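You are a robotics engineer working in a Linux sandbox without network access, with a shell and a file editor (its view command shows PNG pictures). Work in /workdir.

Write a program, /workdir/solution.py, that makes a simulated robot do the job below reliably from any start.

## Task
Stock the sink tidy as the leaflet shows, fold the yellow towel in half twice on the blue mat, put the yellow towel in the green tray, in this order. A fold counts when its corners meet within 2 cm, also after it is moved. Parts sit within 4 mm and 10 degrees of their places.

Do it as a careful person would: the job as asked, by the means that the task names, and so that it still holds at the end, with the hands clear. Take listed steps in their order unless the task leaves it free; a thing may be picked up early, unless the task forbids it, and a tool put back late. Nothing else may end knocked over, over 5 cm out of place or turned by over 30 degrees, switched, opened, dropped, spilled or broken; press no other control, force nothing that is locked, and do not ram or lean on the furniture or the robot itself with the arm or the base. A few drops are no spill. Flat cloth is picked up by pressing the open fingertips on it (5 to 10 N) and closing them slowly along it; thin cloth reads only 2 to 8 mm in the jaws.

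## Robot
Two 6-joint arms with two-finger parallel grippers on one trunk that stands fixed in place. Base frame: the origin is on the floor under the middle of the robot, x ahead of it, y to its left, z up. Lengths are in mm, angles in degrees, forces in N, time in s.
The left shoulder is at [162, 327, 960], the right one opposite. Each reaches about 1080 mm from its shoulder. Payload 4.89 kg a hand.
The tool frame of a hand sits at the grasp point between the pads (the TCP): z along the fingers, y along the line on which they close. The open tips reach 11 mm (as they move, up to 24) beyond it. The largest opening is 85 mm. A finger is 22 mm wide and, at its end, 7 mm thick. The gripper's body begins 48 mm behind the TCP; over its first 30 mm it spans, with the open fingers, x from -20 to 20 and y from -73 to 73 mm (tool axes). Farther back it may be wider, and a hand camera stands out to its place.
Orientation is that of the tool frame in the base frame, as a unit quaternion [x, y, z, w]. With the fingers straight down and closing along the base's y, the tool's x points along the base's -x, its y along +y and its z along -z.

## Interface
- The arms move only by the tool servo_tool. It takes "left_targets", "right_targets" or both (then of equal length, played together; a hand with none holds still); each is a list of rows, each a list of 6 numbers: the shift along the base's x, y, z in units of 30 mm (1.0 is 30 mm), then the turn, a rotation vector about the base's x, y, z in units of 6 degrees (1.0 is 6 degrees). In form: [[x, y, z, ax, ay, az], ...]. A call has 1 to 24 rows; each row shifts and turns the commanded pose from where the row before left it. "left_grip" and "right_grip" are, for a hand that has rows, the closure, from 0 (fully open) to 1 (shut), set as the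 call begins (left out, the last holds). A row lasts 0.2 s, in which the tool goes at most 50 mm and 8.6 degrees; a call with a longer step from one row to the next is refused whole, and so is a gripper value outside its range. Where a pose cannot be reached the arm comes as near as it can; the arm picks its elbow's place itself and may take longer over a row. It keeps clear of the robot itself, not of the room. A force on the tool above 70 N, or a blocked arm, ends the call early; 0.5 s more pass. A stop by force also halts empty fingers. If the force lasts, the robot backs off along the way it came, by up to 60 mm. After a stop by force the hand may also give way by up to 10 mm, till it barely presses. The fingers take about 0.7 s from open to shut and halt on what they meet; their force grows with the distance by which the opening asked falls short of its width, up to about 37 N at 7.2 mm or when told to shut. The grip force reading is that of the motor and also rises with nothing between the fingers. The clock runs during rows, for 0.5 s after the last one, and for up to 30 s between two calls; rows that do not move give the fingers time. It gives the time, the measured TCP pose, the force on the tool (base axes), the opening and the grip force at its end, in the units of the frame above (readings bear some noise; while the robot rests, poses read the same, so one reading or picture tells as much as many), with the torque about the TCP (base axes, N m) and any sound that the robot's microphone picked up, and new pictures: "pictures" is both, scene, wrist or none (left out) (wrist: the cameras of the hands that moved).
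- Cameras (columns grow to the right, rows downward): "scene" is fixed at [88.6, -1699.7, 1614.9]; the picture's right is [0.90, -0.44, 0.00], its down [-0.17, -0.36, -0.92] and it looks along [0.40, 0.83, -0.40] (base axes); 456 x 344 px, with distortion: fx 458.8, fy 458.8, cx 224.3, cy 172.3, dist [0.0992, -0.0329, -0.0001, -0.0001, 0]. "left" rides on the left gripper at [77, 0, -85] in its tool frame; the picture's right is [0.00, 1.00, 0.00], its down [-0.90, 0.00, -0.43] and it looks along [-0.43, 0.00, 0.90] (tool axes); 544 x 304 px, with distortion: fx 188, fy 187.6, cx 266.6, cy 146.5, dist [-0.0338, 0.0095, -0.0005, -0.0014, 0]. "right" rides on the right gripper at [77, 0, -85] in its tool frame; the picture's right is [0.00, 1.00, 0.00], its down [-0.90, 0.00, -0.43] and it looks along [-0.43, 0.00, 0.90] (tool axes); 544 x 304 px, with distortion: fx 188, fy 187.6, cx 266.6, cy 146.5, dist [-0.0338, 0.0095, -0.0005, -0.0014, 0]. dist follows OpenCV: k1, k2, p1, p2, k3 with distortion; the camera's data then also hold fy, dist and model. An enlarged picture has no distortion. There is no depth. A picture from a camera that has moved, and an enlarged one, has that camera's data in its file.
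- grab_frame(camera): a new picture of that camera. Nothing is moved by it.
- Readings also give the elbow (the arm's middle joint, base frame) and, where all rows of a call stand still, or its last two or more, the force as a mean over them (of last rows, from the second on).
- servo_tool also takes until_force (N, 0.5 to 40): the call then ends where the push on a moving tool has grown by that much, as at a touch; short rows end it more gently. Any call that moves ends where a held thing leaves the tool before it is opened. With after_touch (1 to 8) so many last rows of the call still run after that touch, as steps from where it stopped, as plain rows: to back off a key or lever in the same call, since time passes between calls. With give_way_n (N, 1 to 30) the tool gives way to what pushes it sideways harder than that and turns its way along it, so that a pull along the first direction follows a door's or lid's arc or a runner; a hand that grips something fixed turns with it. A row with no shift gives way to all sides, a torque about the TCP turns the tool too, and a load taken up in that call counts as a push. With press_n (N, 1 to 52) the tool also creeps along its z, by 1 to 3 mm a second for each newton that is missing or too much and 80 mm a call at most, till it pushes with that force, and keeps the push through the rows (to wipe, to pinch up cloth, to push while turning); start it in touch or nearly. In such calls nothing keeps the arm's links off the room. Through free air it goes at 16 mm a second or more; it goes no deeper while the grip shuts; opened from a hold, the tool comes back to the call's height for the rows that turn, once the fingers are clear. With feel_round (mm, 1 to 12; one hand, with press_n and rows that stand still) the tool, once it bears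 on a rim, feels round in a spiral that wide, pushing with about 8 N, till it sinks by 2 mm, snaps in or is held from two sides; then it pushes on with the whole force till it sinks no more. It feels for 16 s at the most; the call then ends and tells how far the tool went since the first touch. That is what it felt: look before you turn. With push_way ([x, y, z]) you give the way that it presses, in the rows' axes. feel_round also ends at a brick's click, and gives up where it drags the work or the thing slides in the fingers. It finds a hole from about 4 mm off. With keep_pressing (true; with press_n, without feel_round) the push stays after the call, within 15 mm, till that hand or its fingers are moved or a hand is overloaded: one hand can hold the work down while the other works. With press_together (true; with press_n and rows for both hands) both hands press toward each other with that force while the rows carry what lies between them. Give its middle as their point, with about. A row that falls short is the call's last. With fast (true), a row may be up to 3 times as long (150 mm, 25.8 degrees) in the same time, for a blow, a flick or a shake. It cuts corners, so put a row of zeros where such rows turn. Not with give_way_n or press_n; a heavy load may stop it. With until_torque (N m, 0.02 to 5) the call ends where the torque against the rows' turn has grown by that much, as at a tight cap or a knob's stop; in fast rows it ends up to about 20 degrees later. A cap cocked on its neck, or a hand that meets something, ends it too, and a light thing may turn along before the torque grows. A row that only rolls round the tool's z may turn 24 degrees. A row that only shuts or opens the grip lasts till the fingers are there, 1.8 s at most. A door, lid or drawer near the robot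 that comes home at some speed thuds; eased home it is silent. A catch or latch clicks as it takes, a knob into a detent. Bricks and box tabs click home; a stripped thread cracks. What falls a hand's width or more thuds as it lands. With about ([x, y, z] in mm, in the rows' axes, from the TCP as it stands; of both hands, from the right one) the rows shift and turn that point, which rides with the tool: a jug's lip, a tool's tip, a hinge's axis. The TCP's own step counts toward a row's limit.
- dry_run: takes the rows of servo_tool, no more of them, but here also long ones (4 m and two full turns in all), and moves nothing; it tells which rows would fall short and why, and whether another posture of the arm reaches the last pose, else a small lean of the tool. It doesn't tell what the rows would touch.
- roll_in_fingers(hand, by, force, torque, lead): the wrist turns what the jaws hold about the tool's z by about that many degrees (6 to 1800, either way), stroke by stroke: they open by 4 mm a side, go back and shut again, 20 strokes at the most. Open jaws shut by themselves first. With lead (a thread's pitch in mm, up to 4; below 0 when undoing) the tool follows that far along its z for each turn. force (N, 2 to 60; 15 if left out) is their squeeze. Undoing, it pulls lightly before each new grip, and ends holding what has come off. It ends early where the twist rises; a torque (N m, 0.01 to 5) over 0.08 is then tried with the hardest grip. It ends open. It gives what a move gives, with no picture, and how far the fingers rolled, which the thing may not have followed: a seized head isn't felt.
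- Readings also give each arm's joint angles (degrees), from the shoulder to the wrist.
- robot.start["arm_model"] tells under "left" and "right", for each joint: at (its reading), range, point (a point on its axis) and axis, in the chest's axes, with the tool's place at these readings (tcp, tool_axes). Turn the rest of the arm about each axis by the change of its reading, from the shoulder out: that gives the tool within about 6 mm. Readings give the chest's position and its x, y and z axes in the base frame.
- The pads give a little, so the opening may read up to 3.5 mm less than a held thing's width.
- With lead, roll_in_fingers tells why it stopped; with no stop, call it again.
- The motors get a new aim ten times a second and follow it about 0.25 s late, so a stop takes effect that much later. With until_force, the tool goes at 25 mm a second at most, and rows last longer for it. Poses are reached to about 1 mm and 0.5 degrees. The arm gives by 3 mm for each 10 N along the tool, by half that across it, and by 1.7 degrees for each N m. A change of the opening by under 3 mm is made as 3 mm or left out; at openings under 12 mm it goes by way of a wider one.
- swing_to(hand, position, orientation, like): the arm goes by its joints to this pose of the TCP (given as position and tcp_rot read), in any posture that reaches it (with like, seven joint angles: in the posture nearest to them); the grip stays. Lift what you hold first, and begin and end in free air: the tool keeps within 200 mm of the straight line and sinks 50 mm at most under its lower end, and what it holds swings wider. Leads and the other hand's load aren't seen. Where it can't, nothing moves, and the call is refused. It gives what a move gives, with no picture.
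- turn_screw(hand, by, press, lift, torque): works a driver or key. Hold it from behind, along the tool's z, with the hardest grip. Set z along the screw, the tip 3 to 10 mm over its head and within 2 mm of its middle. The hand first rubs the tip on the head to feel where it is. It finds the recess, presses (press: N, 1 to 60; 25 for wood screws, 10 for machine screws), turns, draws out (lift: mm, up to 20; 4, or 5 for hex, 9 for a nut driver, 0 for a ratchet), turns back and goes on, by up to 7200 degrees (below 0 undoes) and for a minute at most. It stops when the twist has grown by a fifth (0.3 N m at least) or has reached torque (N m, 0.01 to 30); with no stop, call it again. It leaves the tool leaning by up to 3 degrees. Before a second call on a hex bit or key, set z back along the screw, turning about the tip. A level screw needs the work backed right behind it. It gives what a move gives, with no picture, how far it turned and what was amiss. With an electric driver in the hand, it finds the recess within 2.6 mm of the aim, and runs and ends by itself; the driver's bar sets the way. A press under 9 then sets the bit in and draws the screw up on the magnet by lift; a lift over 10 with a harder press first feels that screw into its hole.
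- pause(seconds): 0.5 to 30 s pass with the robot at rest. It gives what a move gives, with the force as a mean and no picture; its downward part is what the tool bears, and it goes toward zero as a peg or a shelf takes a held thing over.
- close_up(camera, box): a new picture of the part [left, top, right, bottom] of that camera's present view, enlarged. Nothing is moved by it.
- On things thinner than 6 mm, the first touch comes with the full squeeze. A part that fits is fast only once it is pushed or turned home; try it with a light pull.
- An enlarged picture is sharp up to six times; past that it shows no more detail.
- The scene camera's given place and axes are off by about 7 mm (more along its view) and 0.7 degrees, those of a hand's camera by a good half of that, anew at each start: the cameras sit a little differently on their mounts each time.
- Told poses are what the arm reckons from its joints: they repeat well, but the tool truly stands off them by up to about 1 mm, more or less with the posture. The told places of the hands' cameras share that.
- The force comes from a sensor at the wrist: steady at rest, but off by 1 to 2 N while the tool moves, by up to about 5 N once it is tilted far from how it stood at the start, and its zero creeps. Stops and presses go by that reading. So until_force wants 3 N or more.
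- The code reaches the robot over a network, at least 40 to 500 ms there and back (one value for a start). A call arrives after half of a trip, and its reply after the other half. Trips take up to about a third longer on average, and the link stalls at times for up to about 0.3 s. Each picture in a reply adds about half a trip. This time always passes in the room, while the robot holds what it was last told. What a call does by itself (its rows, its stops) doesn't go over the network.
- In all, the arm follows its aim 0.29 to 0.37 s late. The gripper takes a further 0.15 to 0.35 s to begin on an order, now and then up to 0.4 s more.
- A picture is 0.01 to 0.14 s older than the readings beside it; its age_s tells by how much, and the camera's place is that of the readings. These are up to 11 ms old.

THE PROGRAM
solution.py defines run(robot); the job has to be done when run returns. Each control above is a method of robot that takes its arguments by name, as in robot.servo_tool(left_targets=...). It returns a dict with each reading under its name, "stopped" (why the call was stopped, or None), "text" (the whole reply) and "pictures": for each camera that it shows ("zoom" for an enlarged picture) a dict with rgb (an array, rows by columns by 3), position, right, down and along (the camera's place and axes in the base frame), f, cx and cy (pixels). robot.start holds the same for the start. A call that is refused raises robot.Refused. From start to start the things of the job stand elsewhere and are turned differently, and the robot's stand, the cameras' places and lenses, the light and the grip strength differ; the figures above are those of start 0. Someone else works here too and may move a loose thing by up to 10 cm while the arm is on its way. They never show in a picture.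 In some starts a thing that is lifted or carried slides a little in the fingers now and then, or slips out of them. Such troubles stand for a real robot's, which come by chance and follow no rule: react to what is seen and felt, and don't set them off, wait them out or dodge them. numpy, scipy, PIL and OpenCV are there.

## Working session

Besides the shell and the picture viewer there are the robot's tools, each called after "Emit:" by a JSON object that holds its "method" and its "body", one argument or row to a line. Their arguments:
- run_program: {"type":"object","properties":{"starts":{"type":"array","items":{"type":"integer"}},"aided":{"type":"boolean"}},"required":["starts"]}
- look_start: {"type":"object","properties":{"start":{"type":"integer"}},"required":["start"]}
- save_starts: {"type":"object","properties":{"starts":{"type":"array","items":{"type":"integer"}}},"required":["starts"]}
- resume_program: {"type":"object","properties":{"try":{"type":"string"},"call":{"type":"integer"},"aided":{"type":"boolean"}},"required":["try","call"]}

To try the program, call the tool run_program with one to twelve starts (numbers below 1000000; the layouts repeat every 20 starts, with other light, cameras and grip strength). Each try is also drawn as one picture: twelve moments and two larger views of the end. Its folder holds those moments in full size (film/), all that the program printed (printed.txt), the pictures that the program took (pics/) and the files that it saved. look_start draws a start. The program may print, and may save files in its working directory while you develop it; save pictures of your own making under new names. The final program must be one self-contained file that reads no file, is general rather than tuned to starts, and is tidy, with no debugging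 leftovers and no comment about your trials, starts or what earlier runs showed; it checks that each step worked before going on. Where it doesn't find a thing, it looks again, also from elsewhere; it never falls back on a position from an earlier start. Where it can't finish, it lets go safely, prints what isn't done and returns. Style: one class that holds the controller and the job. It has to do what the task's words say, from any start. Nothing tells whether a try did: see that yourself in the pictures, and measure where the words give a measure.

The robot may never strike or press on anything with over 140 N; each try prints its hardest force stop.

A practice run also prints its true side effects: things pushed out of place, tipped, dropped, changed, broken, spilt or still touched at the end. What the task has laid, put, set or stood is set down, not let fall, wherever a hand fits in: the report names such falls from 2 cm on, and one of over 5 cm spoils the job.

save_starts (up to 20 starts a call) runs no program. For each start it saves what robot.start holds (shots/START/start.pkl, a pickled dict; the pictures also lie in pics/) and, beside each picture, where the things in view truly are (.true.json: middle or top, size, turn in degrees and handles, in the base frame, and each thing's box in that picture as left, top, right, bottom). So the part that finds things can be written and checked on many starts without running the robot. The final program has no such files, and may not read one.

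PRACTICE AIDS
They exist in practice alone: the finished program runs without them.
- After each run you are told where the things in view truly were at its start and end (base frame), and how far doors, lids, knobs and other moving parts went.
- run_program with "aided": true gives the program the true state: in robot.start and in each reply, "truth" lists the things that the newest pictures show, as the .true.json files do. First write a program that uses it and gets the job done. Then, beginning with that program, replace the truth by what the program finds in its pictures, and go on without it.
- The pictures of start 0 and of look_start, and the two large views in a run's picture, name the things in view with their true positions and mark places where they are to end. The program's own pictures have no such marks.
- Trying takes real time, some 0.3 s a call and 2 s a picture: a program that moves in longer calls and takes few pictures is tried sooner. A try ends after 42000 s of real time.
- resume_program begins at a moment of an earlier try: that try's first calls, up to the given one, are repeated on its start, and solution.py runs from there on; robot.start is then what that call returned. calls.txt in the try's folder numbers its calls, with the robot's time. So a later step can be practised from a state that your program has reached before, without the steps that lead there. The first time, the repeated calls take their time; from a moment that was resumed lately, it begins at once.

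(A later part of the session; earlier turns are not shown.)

View /workdir/tmp/m.png

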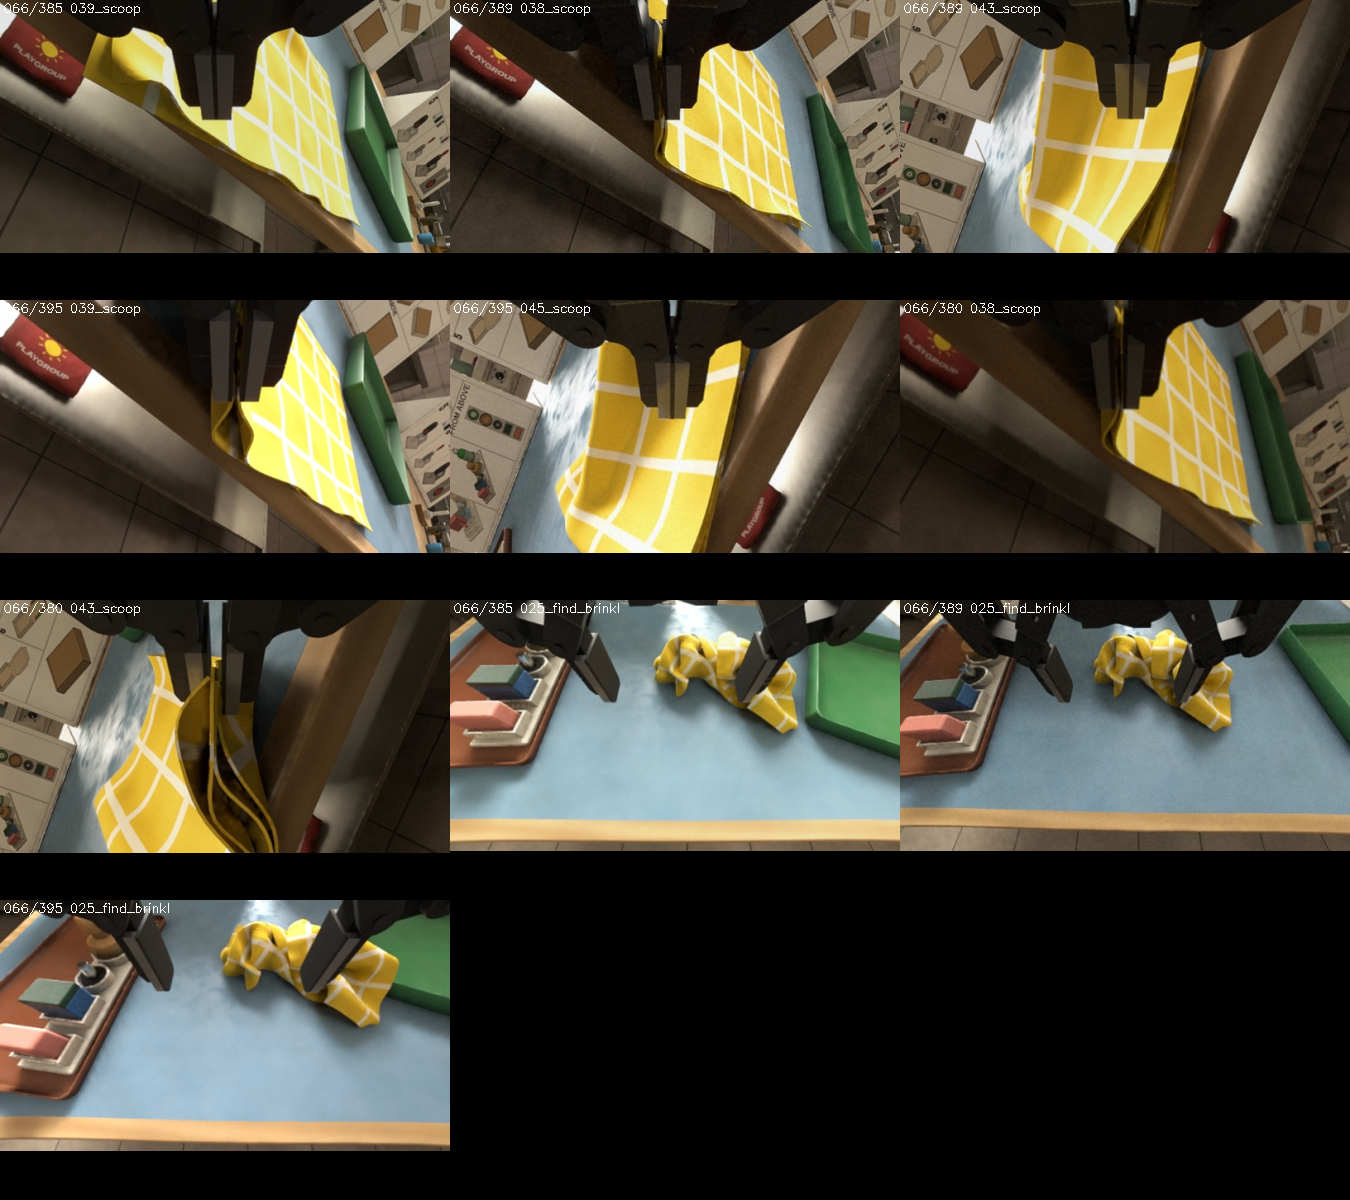

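```bash
cd /workdir; wc -l src/*.py; cat src/cloth.py
```

```text
   668 src/cloth.py
    35 src/job.py
   253 src/motion.py
   369 src/sight.py
   264 src/tidy.py
    74 src/towel.py
  1663 total
import itertools
from sight import *

WIDTH, LENGTH = 290.0, 392.0
HALF = 199.0
MARGIN = 30.0
DEPTH = 275.0
LAYER = 1.06
BRINK = -18.5
JUT = 22.0
HEM, CREASE = (1, 42), (2, 50)
SLANT = 10.0
SCOOP = 52.0
DRAW = 372.0
FREE = 375.0


class Cloth:
    @staticmethod
    def grid(middle, half, z):
        x, y = np.meshgrid(*(np.arange(-half, half + 1.0) + value for value in middle))
        return np.dstack([x, y, 0 * x + z])

    def top_view(self, picture, middle, half, z=TABLE + 2):
        """The mat about a spot as seen from above, a pixel a millimetre: how surely each point shows the towel,
        shows the bare table, and shows one of the towel's white lines."""
        grid = self.grid(middle, half, z)
        pixels = self.project(picture, grid)
        rgb = self.sample(picture["rgb"].astype(np.float32), pixels)
        red, green, blue = cv2.split(rgb * self.gains[picture["hand"]] + 6)
        clear = self.sample(picture["clear"], pixels) > 0.99
        warmth, depth = (red - blue) / (red + blue), (grid[..., :2] - self.origin) @ self.back
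        redness, on_mat = (red - green) / np.maximum(green - blue, 8), depth > 3
        yellow = (red > 0.9 * green) & np.where(on_mat, (green > 1.42 * blue) & (redness < 0.72), (green > 1.8 * blue) & (redness < 0.55))
        glare = (rgb[..., :2].min(-1) > 205) & (rgb[..., 2] < rgb[..., 0] + 4) & (depth < 415) & (on_mat | (redness < 0.3))
        behind = grid[..., :2] - grid[0, 0, :2] + (7 - depth[..., None]) * self.back
        glare &= on_mat | (depth < BRINK - 3) | (self.sample((yellow | glare).astype(np.float32), behind) > 0.5)
        labels = cv2.connectedComponents(cv2.morphologyEx((yellow | glare).astype(np.uint8), cv2.MORPH_OPEN, np.ones((3, 3))))[1]
        solid = (labels > 0) & (np.bincount(labels.ravel(), yellow.ravel()) > 30)[labels]
        near = cv2.morphologyEx(solid.astype(np.uint8), cv2.MORPH_CLOSE, cv2.getStructuringElement(cv2.MORPH_ELLIPSE, (21, 21))) > 0
        towel = clear & (solid | near & ((warmth > 0.02) | (rgb.min(-1) > 235)))
        full = cv2.dilate(warmth * solid, np.ones((13, 13)))
        stripe = np.clip(2.5 * (1 - warmth / np.maximum(full, 0.1)) - 0.5, 0, 1) * towel
        return np.dstack([towel, clear & ~towel, stripe]).astype(np.float32)

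    def find_corners(self, picture, middle, half):
        """The towel's corners that lie flat and free on the table, best first, as (score, [x, y, first, second]):
        the towel lies anticlockwise from the first edge's bearing to the second's. A true corner is sharp and
        shows a plain square within two white lines."""
        layers = self.top_view(picture, middle, half)
        towel, bare, stripe = cv2.split(cv2.GaussianBlur(layers, (0, 0), 1.0))
        share = cv2.filter2D(layers[..., 0], -1, cv2.getStructuringElement(cv2.MORPH_ELLIPSE, (37, 37)) / 1030)
        run = np.arange(3.0, 32, 2)
        square = np.stack(np.meshgrid(run[1:9], run[1:9]), -1).reshape(-1, 2)

        def mean(layer, points, places):
            places = np.atleast_2d(places)
            edges = self.heading(places[:, 2:]).transpose(1, 2, 0)
            return self.sample(layer, places[:, None, :2] + np.asarray(points) @ edges).mean(1)

        def beside(off):
            return np.c_[run, off + 0 * run], np.c_[off + 0 * run, run]

        found = []
        grid = np.stack(np.meshgrid(*[np.linspace(-1, 1, 5)] * 4), -1).reshape(-1, 4) * [1, 1, 2.5, 2.5]
        for contour in cv2.findContours(layers[..., 0].astype(np.uint8), cv2.RETR_EXTERNAL, cv2.CHAIN_APPROX_NONE)[0]:
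            rim = contour[:, 0]
            shares = share[rim[:, 1], rim[:, 0]]
            lowest = np.min([np.roll(shares, k) for k in range(-8, 9)], 0)
            for k in np.flatnonzero((shares == lowest) & (shares < 0.4) & (len(rim) > 150)):
                inward = self.bearing(rim[(k + 20) % len(rim)] + rim[k - 20] - 2.0 * rim[k])
                place = np.r_[rim[k], inward - 43, inward + 43]
                for span in (5, 2.5, 1.2, 0.6):
                    tries = place + span * grid
                    fits = mean(towel, np.vstack(beside(1.5)), tries) + mean(bare, np.vstack(beside(-1.5)), tries) - 1
                    fits -= np.maximum(np.abs(tries[:, 3] - tries[:, 2] - 86) - 6, 0) / 80
                    place = tries[np.argmax(fits)]
                lines = np.max([[mean(stripe, line, place)[0] for line in beside(off)] for off in range(24, 37)], 0)
                faults = 3 * mean(stripe, square, place) + 1.5 - mean(bare, np.vstack(beside(-8)), place)
                faults -= mean(towel, [(2, 2), (1.5, 4), (4, 1.5)], place) / 2
                found.append((fits.max() + lines.mean() / 2 + lines.min() / 2 - faults[0], place + [*(middle - half), 0, 0]))
        found.sort(key=lambda corner: -corner[0])
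        return [(score, place) for k, (score, place) in enumerate(found)
                if all(np.linalg.norm((place - better)[:2]) > 10 for _, better in found[:k])]

    def look_down(self, hand, middle, reach):
        return self.look(hand, self.ring(TABLE, reach) + [*middle, 0])

    def find_outlines(self, hand, middle, reach, whole=False):
        """The outlines of the towel's pieces about a spot, as a hand's camera shows them, the largest first. A whole
        outline also runs along what hides the towel."""
        towel, bare, stripe = cv2.split(self.top_view(self.look_down(hand, middle, reach), middle, reach))
        self.stripes = stripe, middle - reach
        contours = cv2.findContours(towel.astype(np.uint8), cv2.RETR_EXTERNAL, cv2.CHAIN_APPROX_NONE)[0]
        rims = [contour[:, 0] for contour in sorted(contours, key=cv2.contourArea, reverse=True)] or [np.zeros((0, 2), int)]
        bare = cv2.dilate(bare, np.ones((3, 3))) > 0
        return [rim[whole | bare[rim[:, 1], rim[:, 0]]] + middle - reach for rim in rims]

    def margin(self, start, end, inward):
        """By how much the nearest white line of the newest view lies farther inside an edge than it does inside a hem."""
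        (stripe, corner), offsets = self.stripes, np.arange(-27.0, 28)
        points = np.linspace(start, end, 30) + (MARGIN + offsets[:, None, None]) * inward - corner
        return offsets[np.argmax(np.convolve(self.sample(stripe, points).mean(1) - np.abs(offsets) / 300, np.ones(7), "same"))]

    def tips_of(self, rim, chord):
        """The tips of an outline, sharpest first, as (point, bearing into the cloth, angle)."""
        first, second = (np.degrees(np.arctan2(*(np.roll(rim, step, 0) - rim).T[::-1])) for step in (chord, -chord))
        angle = (second - first) % 360
        sharp = (angle > 24) & (angle < 122) & (angle == np.min([np.roll(angle, k) for k in range(-10, 11)], 0))
        tips = []
        for k in np.flatnonzero(sharp & (len(rim) > 4 * chord)):
            close, inward = np.roll(rim, 8 - k, 0)[:17], first[k] + angle[k] / 2
            tips.append((close[np.argmin(close @ self.heading(inward))], inward, angle[k]))
        return sorted(tips, key=lambda tip: tip[2])

    def find_tip(self, hand, near, way, reach=40, chord=22):
        """The tip of the towel, within reach of a spot, that points along `way` and sticks out farthest, or None."""
        tips = [tip for rim in self.find_outlines(hand, near, reach + 35, True) if len(rim) for tip in self.tips_of(rim, chord)
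                if np.linalg.norm(tip[0] - near) < reach and self.unit(way) @ self.heading(tip[1]) < -0.5]
        return max(tips, key=lambda tip: tip[0] @ way, default=None)

    def look_over(self, hand, middle, height):
        self.park(OTHER[hand])
        self.view(hand, middle, height, self.near_turn(self.bearing(self.aside), 0, 180))
        if self.mounts[hand][1] < 0.52:
            self.calibrate(hand)

    def find_brink(self, hand):
        """Sights the front edges of the mat and the table from close by."""
        def put(points, tries):
            return self.placed(points, np.c_[self.spot(0) + tries[:, :1] * self.back, self.bearing(self.back) + tries[:, 1]])

        outline = self.lines(*[[(depth, -170, TABLE), (depth, 170, TABLE)] for depth in (0, BRINK)], pitch=4)
        self.park(OTHER[hand])
        self.view(hand, self.spot(65), 90, self.near_turn(self.bearing(self.back), 10, 180))
        self.calibrate(hand)
        (shift, turn), _ = self.snap(self.look(hand), outline, put, np.zeros(2), (18, 2))
        front, self.back = self.spot(shift), self.heading(self.bearing(self.back) + turn)
        self.aside = self.left_of(self.back)
        self.origin = front - self.lane * self.aside

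    def depth(self, point):
        return (point[..., :2] - self.origin) @ self.back

    def find_tray(self, hand):
        """Sights the green tray from above."""
        middle = self.blocks["green tray"][0]
        self.look_over(hand, middle, 280)
        picture = self.look(hand)
        filled = self.tint(picture, ["green", "moss"])
        green = np.min([self.sample(filled, self.project(picture, self.grid(middle, 300, TABLE + z))) for z in (10, 28)], 0)
        box = self.patch(green > 0.5, self.grid(middle, 300, 0), 20000)
        if box is None:
            raise Trouble("the green tray was not found")
        self.blocks["green tray"] = (*box, TABLE + 28)

    def spot(self, depth, across=0.0):
        """A point of the mat: so far behind its front edge, and so far to the left of the free lane's middle."""
        return self.origin + depth * self.back + (self.lane + across) * self.aside

    def find_lane(self, corners, depth=0.0, slant=0.0):
        """Chooses the strip of the mat to work on: near both arms, and so that an outline with these corners (back,
        left, up), turned and set so far back, is clear of the trays and what stands on them."""
        self.lane, lanes = 0.0, np.arange(-330, 331, 3.0)
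        rim = self.lines([*corners, corners[0]], pitch=15)[0]
        rim = self.placed(np.vstack([rim, rim * [1, 0.4, 1]]), [*self.spot(depth), self.bearing(self.back) + slant])
        rim[..., 2] = np.where(rim[..., 2] > 0, TABLE + rim[..., 2], 0)
        rims = rim + lanes[:, None, None] * np.r_[self.aside, 0]
        away = np.linalg.norm(rims.mean(1)[:, :2] - (600, -80), axis=1)
        self.lane = lanes[np.argmin(away / 5 - np.minimum(self.distance(rims).min(1), 30))]

    def over(self, depth, across, height, yaw, lean=(0.0, 0.0)):
        return self.pose(self.spot(depth, across), TABLE + height, yaw, lean), None

    @staticmethod
    def tilt(layers, gap):
        """The roll at which one finger stands on so many layers of cloth, and the other on the mat."""
        return np.degrees(np.arcsin(layers * LAYER / (gap + 7)))

    def pinch_poses(self, grips, kind, flip):
        """The poses at which pinches begin, pitched as far as it takes to keep all their stages in reach."""
        (layers, opening), wishes, rolls = kind, {}, {}
        first = self.tilt(layers, opening)
        for hand, (point, inward, yaw) in grips.items():
            rolls[hand] = first if inward @ (point - [60, 420 * SIDE[hand]]) > 0 else self.tilt(layers, 16) + 2
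            wishes[hand] = self.pose(point + inward * opening / 2, TABLE + 1, yaw, inward * rolls[hand]), self.heading(yaw)
        poses = self.fit(wishes, opening, flip)
        for hand, q in poses.items():
            pitch = q[4:] @ wishes[hand][1]
            q += np.r_[wishes[hand][1] * np.clip(pitch / 1.5, -8, 8), 11 * abs(np.sin(np.radians(pitch))), 0, (first - rolls[hand]) * grips[hand][1]]
        return poses

    def load(self, hand):
        return np.r_[self.state[hand + "_ft_force"], self.state[hand + "_wrist_torque"]]

    def pinch(self, grips, kind):
        """Pinches up cloth for {hand: (where the outer finger sets down, the way to the inner one, yaw)}. The inner
        finger pins the layers while the outer one slides on the mat and arches them; the torque tells whether
        both bear. Returns whether each hand holds cloth."""
        def imbalance(hand):
            (x, y), load = grips[hand][1], self.load(hand) - free[hand]
            lever = (1000 * load[3:5] @ [y, -x] - TIP * load[:2] @ [x, y]) / max(load[2], 3)
            return np.clip(lever / (self.state[hand + "_finger_gap"] / 2 + 3.5), -1, 1) - 0.2

        def stroke(gap, shift, rolls):
            count, order = max(1, int(shift / 2.5)), {}
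            for hand, (_, (x, y), _) in grips.items():
                row = np.r_[np.array([x, y, 0]) * (shift - TIP * np.radians(rolls(hand))) / 30, np.array([y, -x, 0]) * rolls(hand) / 6]
                order.update({hand + "_targets": [(row / count).tolist()] * count + STILL * 2, hand + "_grip": 1 - gap / 85})
            self.must(self.servo(press_n=10, **order)["stopped"])

        (layers, opening), poses = kind, self.pinch_poses(grips, kind, False)
        gaps = np.linspace(opening, 16, round((opening - 4) / 12))
        for hand in sorted(poses, key=lambda hand: np.linalg.norm((self.where(hand) - poses[hand])[:2])):
            self.travel(hand, poses[hand] + [0, 0, 50, 0, 0, 0], gaps[0], TABLE + 80)
        self.must(self.move({hand: [q + [0, 0, 18, 0, 0, 0]] for hand, q in poses.items()}, step=18, rest=2))
        free = {hand: self.load(hand) for hand in grips}
        self.must(self.move({hand: [q + [0, 0, 6, 0, 0, 0], q] for hand, q in poses.items()}, step=18))
        stroke(gaps[0], 0, lambda hand: self.tilt(layers, gaps[0]) - self.where(hand)[4:] @ grips[hand][1])
        for _ in range(5):
            if all(abs(imbalance(hand)) < 0.35 and self.load(hand)[2] - free[hand][2] > 6 for hand in grips):
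                break
            stroke(gaps[0], 0, lambda hand: imbalance(hand) * (0.3 + abs(imbalance(hand)) / 2))
        for before, gap in zip(gaps, gaps[1:]):
            stroke(gap, (before - gap) / 2 + 5 * (gap == gaps[-1]),
                   lambda hand: self.tilt(layers, gap) - self.tilt(layers, before) + imbalance(hand) / 2)
        stroke(0, 0, lambda hand: 2)
        self.move({hand: [self.where(hand) + [0, 0, 4, 0, 0, 0]] for hand in grips}, gap=0, rest=2)
        return self.holds(grips, 2.25 * layers - 0.5)

    def holds(self, hands, least=0.5):
        return all(self.state[hand + "_finger_gap"] > least for hand in hands)

    def let_go(self, hands, opening=32, way=(0, 0)):
        self.jaws(hands, opening, rows=2)
        now = {hand: self.where(hand) for hand in hands}
        above = self.fit({hand: (q + [*np.multiply(way, 15), 90, 0, 0, 0], None) for hand, q in now.items()}, opening)
        self.move({hand: [q + [*np.multiply(way, 5), 28, 0, 0, 0], above[hand]] for hand, q in now.items()}, step=22)

    def hover(self, grips, kind, flip=False):
        """Brings the hands above their grips, to look from close by. Returns their yaws."""
        opening = kind[1]
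        poses = self.fit({hand: (q + [0, 0, 80, 0, 0, 0], None) for hand, q in self.pinch_poses(grips, kind, flip).items()}, opening)
< truncated lines 252-450 >
...+ np.outer(np.arange(0, 40, 2), [0, 0, 1, 0, 0, 0]), 28)
            return q + [0, 0, 2 * np.argmax((self.distance(balls[:, [0, 4]]) - radii[0]).min(1) > -2), 0, 0, 0], None

        self.jaws(poses, 28)
        self.must(self.follow([{hand: clear(hand, q + [*way * ahead, up, 0, 0, 0]) for hand, q in poses.items()}
                               for ahead, up in ((-20, height), (-4, height), (6, 50), (6, 90))], step=15, gap=28))

    def land(self, poses, way, inset):
        """Brings the held edge down on the one that faces `way`, and lets go."""
        self.glide(poses, way, [(-inset - 8, 27), (-inset, 13)], step=16, rest=1)
        self.release(poses, way)

    def draw_up(self, poses, way, length):
        """Hangs the held towel down before the table, and draws it up over the edge till its lower end lies flat
        at these poses."""
        brink = np.mean([self.depth(q) for q in poses.values()]) - BRINK
        clear = max(self.depth(q) for q in poses.values()) + 70
        self.glide(poses, way, [(clear - 150, 260), (clear - 50, 375), (clear, 380)], step=36, rest=3)
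        self.glide(poses, way, [(clear, 290), (clear - 60, 275), (brink - 135, 235), (brink - 220, 160), (brink - 268, 70),
                                (-length, 45)], step=30)

    def shove(self, hand, start, end):
        """Slides the folded towel: the shut fingers glide on the mat from one point to another, against its closed edge."""
        way = self.unit(end - start)
        first = self.fit({hand: (self.pose(start, TABLE + 2, self.bearing(way) + 90), self.left_of(way))}, 0, True)[hand]
        first[2] += 11 * np.sin(np.radians(np.hypot(*first[4:])))
        last = np.r_[end, first[2:]]
        self.travel(hand, first + [0, 0, 40, 0, 0, 0], 0, TABLE + 70)
        self.must(self.move({hand: [first + [0, 0, 12, 0, 0, 0], first]}, step=16))
        self.must(self.move({hand: [first, first, last]}, step=8, rest=1, press_n=4, push_way=[0, 0, -1]))
        self.must(self.move({hand: [last + [*(-10 * way), up, 0, 0, 0] for up in (5, 70)]}, step=24))

    def jut_out(self, hand, middle, side, width):
        """Slides the folded towel by its back edge till its front corner on that side juts out over the table's edge,
        yet hardly droops. Returns its corners; after a push, that one is reckoned from where the fingers stopped."""
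        slant, end, reach = SLANT, None, BRINK - 19 + HALF
        for _ in range(5):
            rim, corners, _ = self.find_quad(hand, middle, slant)
            if end is None:
                self.check_fold(corners, width)
            middle, edge = sum(corners.values()) / 4, corners[1, -side] - corners[1, side]
            slant = self.near_turn(self.bearing(edge) - self.bearing(self.aside), 0, 180)
            ahead = self.heading(self.bearing(-self.back) + slant)
            for j in (1, -1):
                if np.linalg.norm(corners[1, j] + (HALF + 5) * ahead - corners[-1, j]) > 24:
                    corners[-1, j] = corners[1, j] + (HALF + 5) * ahead
            if end is not None:
                corners[-1, side] += ahead * ((end - corners[-1, side]) @ ahead + HALF)
            lack = self.depth(corners[-1, side]) - BRINK + 19
            if lack < 5:
                return corners
            reach -= lack * (end is not None)
            room = self.distance(np.c_[np.linspace(corners[-1, side], corners[1, side], 9), np.zeros(9)]).min()
            turn = np.clip((8 - side * slant) / 20, 0, 1)
            point = corners[1, side] + edge / 2 + turn * (27 * self.unit(edge) - edge / 2)
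            way = side * self.aside * np.clip((room - 10) / lack, -0.3, 0.4 * turn) - self.back
            start = rim[np.argmin(np.linalg.norm(rim - point, axis=1))] - 17 * way
            end = start + way * max(self.depth(start) - reach, 15)
            self.shove(hand, start, end)
            middle -= lack / 2 * self.back
        raise Trouble("the towel could not be slid to the table's edge")

    def scoop_poses(self, corner, spot, bearing, yaw, opening):
        """The way of the open fingers, pointing along a bearing, under a corner that juts out over the table's edge:
        the lower one rises close by that edge, and stops where the jaws will shut on `spot`."""
        (cos, sin), inward = self.heading(SCOOP), self.heading(bearing)
        half, short, oblique = opening / 2, 13 * (opening / 85) ** 2, inward @ self.aside
        catch = corner + 17 * np.sign((spot - corner) @ self.aside) * self.aside
        catch += self.back * (BRINK - 4.5 - 11 * abs(oblique) - self.depth(catch)) + inward * (half * cos + short * sin)
        away, low = catch - 36 * inward - 8 * self.back, 15 - 0.79 * opening
        swept = catch + self.back * min(0, (spot - catch) @ self.back)
        return np.array([self.pose(point, TABLE + up + half * sin - short * cos, yaw, SCOOP * inward)
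                         for point, up in ((away, 50), (away, low), (catch, low), (swept, 7), (spot, 7))])

    def scoop_cost(self, hand, poses, opening):
        balls, radii, slack = self.arm(hand, poses, opening)
        return 4 * max(0, 6 - (self.distance(balls) - radii).min()) + 4 * max(0, 12 - slack.min())

    def scoop(self, hand, poses, opening):
        """Takes all layers of a jutting corner by their faces."""
        self.travel(hand, poses[0], opening, TABLE + 70)
        self.must(self.move({hand: poses[1:3]}, step=15))
        self.must(self.move({hand: poses[3:]}, step=9, rest=1))
        self.jaws([hand], 0, rows=3)
        if not self.holds([hand], 1.0):
            raise Trouble("the towel's corner was not gripped")

    def flatten(self):
        """Lays the towel out anew, from one end and then from the other, till its back edge lies flat and free.
        Returns that edge's ends."""
        for _ in range(3):
            _, corners, flaws = self.find_quad("right", self.spot(170))
            ends = self.by_hand(corners[1, 1], corners[1, -1])
            _, width, out = self.facing(ends, self.back)
            if max(abs(width - WIDTH), flaws[1, 1], flaws[1, -1], abs(self.margin(*ends.values(), -out))) < 14:
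                return ends
            self.find_lane([(depth, across, 0) for depth, across in ((0, -150), (0, 162), (240, 162), (240, -150))])
            poses, way = self.take_edge(ends, self.back)(self.edge(28))
            self.draw_up(poses, way, DRAW - 25)
            self.glide(poses, way, [(-270, 70), (-190, 24)], step=36)
            self.let_go(HANDS, way=-way)
            corners = self.find_quad("right", self.spot(170))[1]
            self.lay_forward(self.take_edge(self.by_hand(corners[-1, 1], corners[-1, -1]), way, WIDTH)(self.edge(DEPTH))[0])
        raise Trouble("the towel does not lie flat")

    def sight_tail(self, tail, way):
        """The ends of the towel's lower edge that is to lie at `tail`, from what of it is not over the brink, and
        the flaw of its inner corner."""
        outer, inner = sorted(HANDS, key=lambda hand: self.depth(tail[hand]))
        along = self.unit(tail[outer] - tail[inner])
        rim = self.find_outlines(inner, tail[inner] + 45 * along, 115)[0]
        corner, flaw = self.square_corner(rim, way, -along)
        rim = np.vstack([rim, self.find_outlines(outer, tail[outer] - 80 * along, 105)[0]])
        ahead, run = np.array([way, along]) @ (rim[self.depth(rim) > BRINK - 18] - corner).T
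        hem = (run > 100) & (run < WIDTH - 30) & (np.abs(ahead) < 5 + run / 8)
        slope = np.median(ahead[hem] / run[hem]) if hem.sum() > 20 else 0
        return {inner: corner, outer: corner + WIDTH * (along + slope * way) + 4 * way}, flaw

    def fold_once(self, ends):
        """Hangs the towel from the ends of its back edge, draws it up till its lower end lies at the front, aslant
        and with the left corner jutting out, and turns the held edge over onto that."""
        place = self.take_edge(ends, self.back, WIDTH)
        depth, half = BRINK - JUT + WIDTH / 2 * self.heading(SLANT)[1], WIDTH / 2
        self.find_lane([(0, -half, 0), (0, half + 14, 0), (200, half + 14, 0), (DRAW, half - 20, 45), (DRAW, -half, 45),
                        (200, -half, 0)], depth, SLANT)
        tail, more = self.edge(depth, SLANT), -np.inf
        outer, inner = sorted(HANDS, key=lambda hand: self.depth(tail[hand]))
        poses, way = place(tail)
        arch, extra = [(-305, 115), (-232, 165), (-150, 105), (-108, 77)], 0
        for attempt in range(6):
            if more <= 0:
                self.draw_up(poses, way, DRAW + extra)
            else:
                self.glide(poses, way, [*arch[-2::-1], (-DRAW - extra, 45)], step=26)
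            self.glide(poses, way, arch, step=26, rest=1)
            seen, flaw = self.sight_tail(tail, way)
            ahead = {hand: (seen[hand] - tail[hand]) @ way for hand in HANDS}
            more = 0.6 * ahead[outer] + 0.4 * ahead[inner] if flaw < 16 or attempt > 2 else 0
            if 0 < abs(more) < 7:
                poses, way = place(seen)
                for hand, q in poses.items():
                    q[:2] -= way * np.clip(FREE - DRAW - extra - ahead[hand], -6, 35)
                self.glide(poses, way, [(-75, 55)], step=20)
                return self.land(poses, way, HEM[1] - 8)
            extra = np.clip(extra + more, -60, 25)
        raise Trouble("the towel's lower half did not lie flat")

    def fold_twice(self):
        """Turns one half of the doubled towel over onto the other: one hand scoops up the open corner, and the
        other pinches the closed one."""
        kind = CREASE
        front = "right" if self.back[1] > 0.5 else "left"
        rear = OTHER[front]
        corners = self.jut_out(rear, self.spot(60, 20), 1, WIDTH + 8)
        held, far = ({front: corners[-1, j], rear: corners[1, j]} for j in (1, -1))
        way = self.facing(held, -self.aside)[2]
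        along = self.unit(held[rear] - held[front])
        yaws = {hand: self.near_turn(self.bearing(way) + 90, self.azimuth(hand, held[hand]), 180) for hand in HANDS}
        self.park(rear)
        spot = held[front] + 42 * way + 14 * along
        plans = {skew: self.scoop_poses(held[front], spot, self.bearing(way) + skew, yaws[front] + skew, 56) for skew in (0, 10, 20, 30)}
        skew = min(plans, key=lambda skew: skew / 2 + self.scoop_cost(front, plans[skew], 56))
        self.scoop(front, plans[skew], 56)
        spots, yaws[front] = {front: spot}, yaws[front] + skew
        for _ in range(3):
            yaw = self.hover({rear: (held[rear] - 4 * way - 20 * along, way, yaws[rear])}, kind, flip=True)[rear]
            held[rear] = (self.find_end(rear, held[rear], -way, along, 30) or [held[rear]])[0]
            if self.pinch({rear: (held[rear] - 4 * way - 20 * along, way, yaw)}, kind):
                break
            self.let_go([rear], way=-way)
        else:
            raise Trouble("the towel's closed corner was not gripped")
        spots[rear], yaws[rear] = held[rear] + (kind[1] - 8) * way - 20 * along, yaw
        offsets = {front: np.array([29, 7]), rear: np.array([kind[1] - 11, -20])}

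        def over(ends, share, height):
            """The hands' poses at a share of their way to the mirror images of their spots at these ends."""
            edge = self.unit(ends[rear] - ends[front])
            out = self.facing(ends, way)[2]
            turn = self.near_turn(self.bearing(out) - self.bearing(way), 0)
            return {hand: self.pose(spots[hand] + share * (ends[hand] + offsets[hand] @ [-out, edge] - spots[hand]), TABLE + height,
                                    yaws[hand] + share * (turn - 2 * skew * (hand == front))) for hand in HANDS}

        self.must(self.follow([{hand: (q, None) for hand, q in over(far, share, height).items()}
                               for share, height in ((0.06, 40), (0.27, 74), (0.57, 83), (0.8, 57))], step=22, rest=1))
        inset = kind[1] - 8
        self.land({hand: q + [*way * inset, 0, 0, 0, 0] for hand, q in over(far, 1, 0).items()}, way, inset)

    def plan_carry(self, hand, corner, diagonal):
        """The best scoop for the folded towel's open corner, the hand's pose as the towel hangs, its last pose in the
        tray and the way it goes there. Where the fingers come in askew to the diagonal, the hand is then pitched so that
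        this hangs plumb. It stays tipped as in the scoop, for setting it upright would shift the layers."""
        middle, angle = self.blocks["green tray"][:2]
        plans = []
        for skew, off, lean in itertools.product((0, 10, 20, 30), (0, -8, 8), np.arange(SCOOP, 10, -8)):
            inward, final = diagonal - skew, self.near_turn(angle, self.bearing(self.back), 180) + 36.5 + off
            turn, way = self.near_turn(final - inward, 0), -self.heading(final)
            yaw = self.near_turn(inward - 90, self.azimuth(hand, corner) - turn / 2, 180)
            poses = self.scoop_poses(corner, corner + 54 * self.heading(diagonal), inward, yaw, 72)
            hang, last = (self.tipped(self.pose(point, FOOT, yaw + by, skew * self.heading(inward + by - 90)), lean * self.heading(inward + by))
                          for point, by in ((poses[-1], 0), (middle + 72 * way, turn)))
            free, slack = self.room(hand, [last + [*(ahead * way), up, 0, 0, 0] for ahead, up in ((-216, 245), (0, 70), (45, 70))], 22)
            cost = 2 * max(0, 12 - slack.min()) + 2 * max(0, 12 - free.min()) + self.scoop_cost(hand, poses, 72)
            plans.append((cost + skew / 2 + abs(off) - lean, poses, hang, last, way))
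        return min(plans, key=lambda plan: plan[0])[1:]

    def put_in_tray(self):
        """Scoops up the four corners together and trails the hanging towel into the green tray."""
        hand = "right"
        self.find_tray(hand)
        corners = self.jut_out(hand, self.spot(90, -50), -1, WIDTH / 2 + 6)
        poses, hang, last, way = self.plan_carry(hand, corners[-1, -1], self.bearing(corners[1, 1] - corners[-1, -1]))
        self.scoop(hand, poses, 72)
        self.glide({hand: hang}, self.unit(poses[-1, 4:]), [(14, 75), (45, 150), (90, 240)], step=26)
        self.blocks["green tray"] = (*self.blocks["green tray"][:3], FOOT)
        self.glide({hand: last}, way, [(-216, 250)], step=30, rest=1)
        self.glide({hand: last}, way, [(-216, 230), (-213, 214), (-176, 194), (-92, 125), (-25, 45), (0, 28)], step=24)
        self.jaws([hand], 22)
        self.must(self.follow([{hand: (last + [*way * ahead, up, 0, 0, 0], None)} for ahead, up in ((42, 36), (48, 90))], step=12, gap=22))
        corners = self.find_quad(hand, self.blocks["green tray"][0], self.bearing(-way) - 36.5 - self.bearing(self.back))[1]
        self.check_fold(corners, WIDTH / 2 + 6)

    def fold_towel(self):
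        self.find_lane([(0, -WIDTH / 2, 0), (0, WIDTH / 2 + 12, 0), (DEPTH, WIDTH / 2 - 12, 0), (DEPTH, -WIDTH / 2 - 22, 0)])
        self.spread_out()
        self.fold_once(self.flatten())
        self.fold_twice()
```

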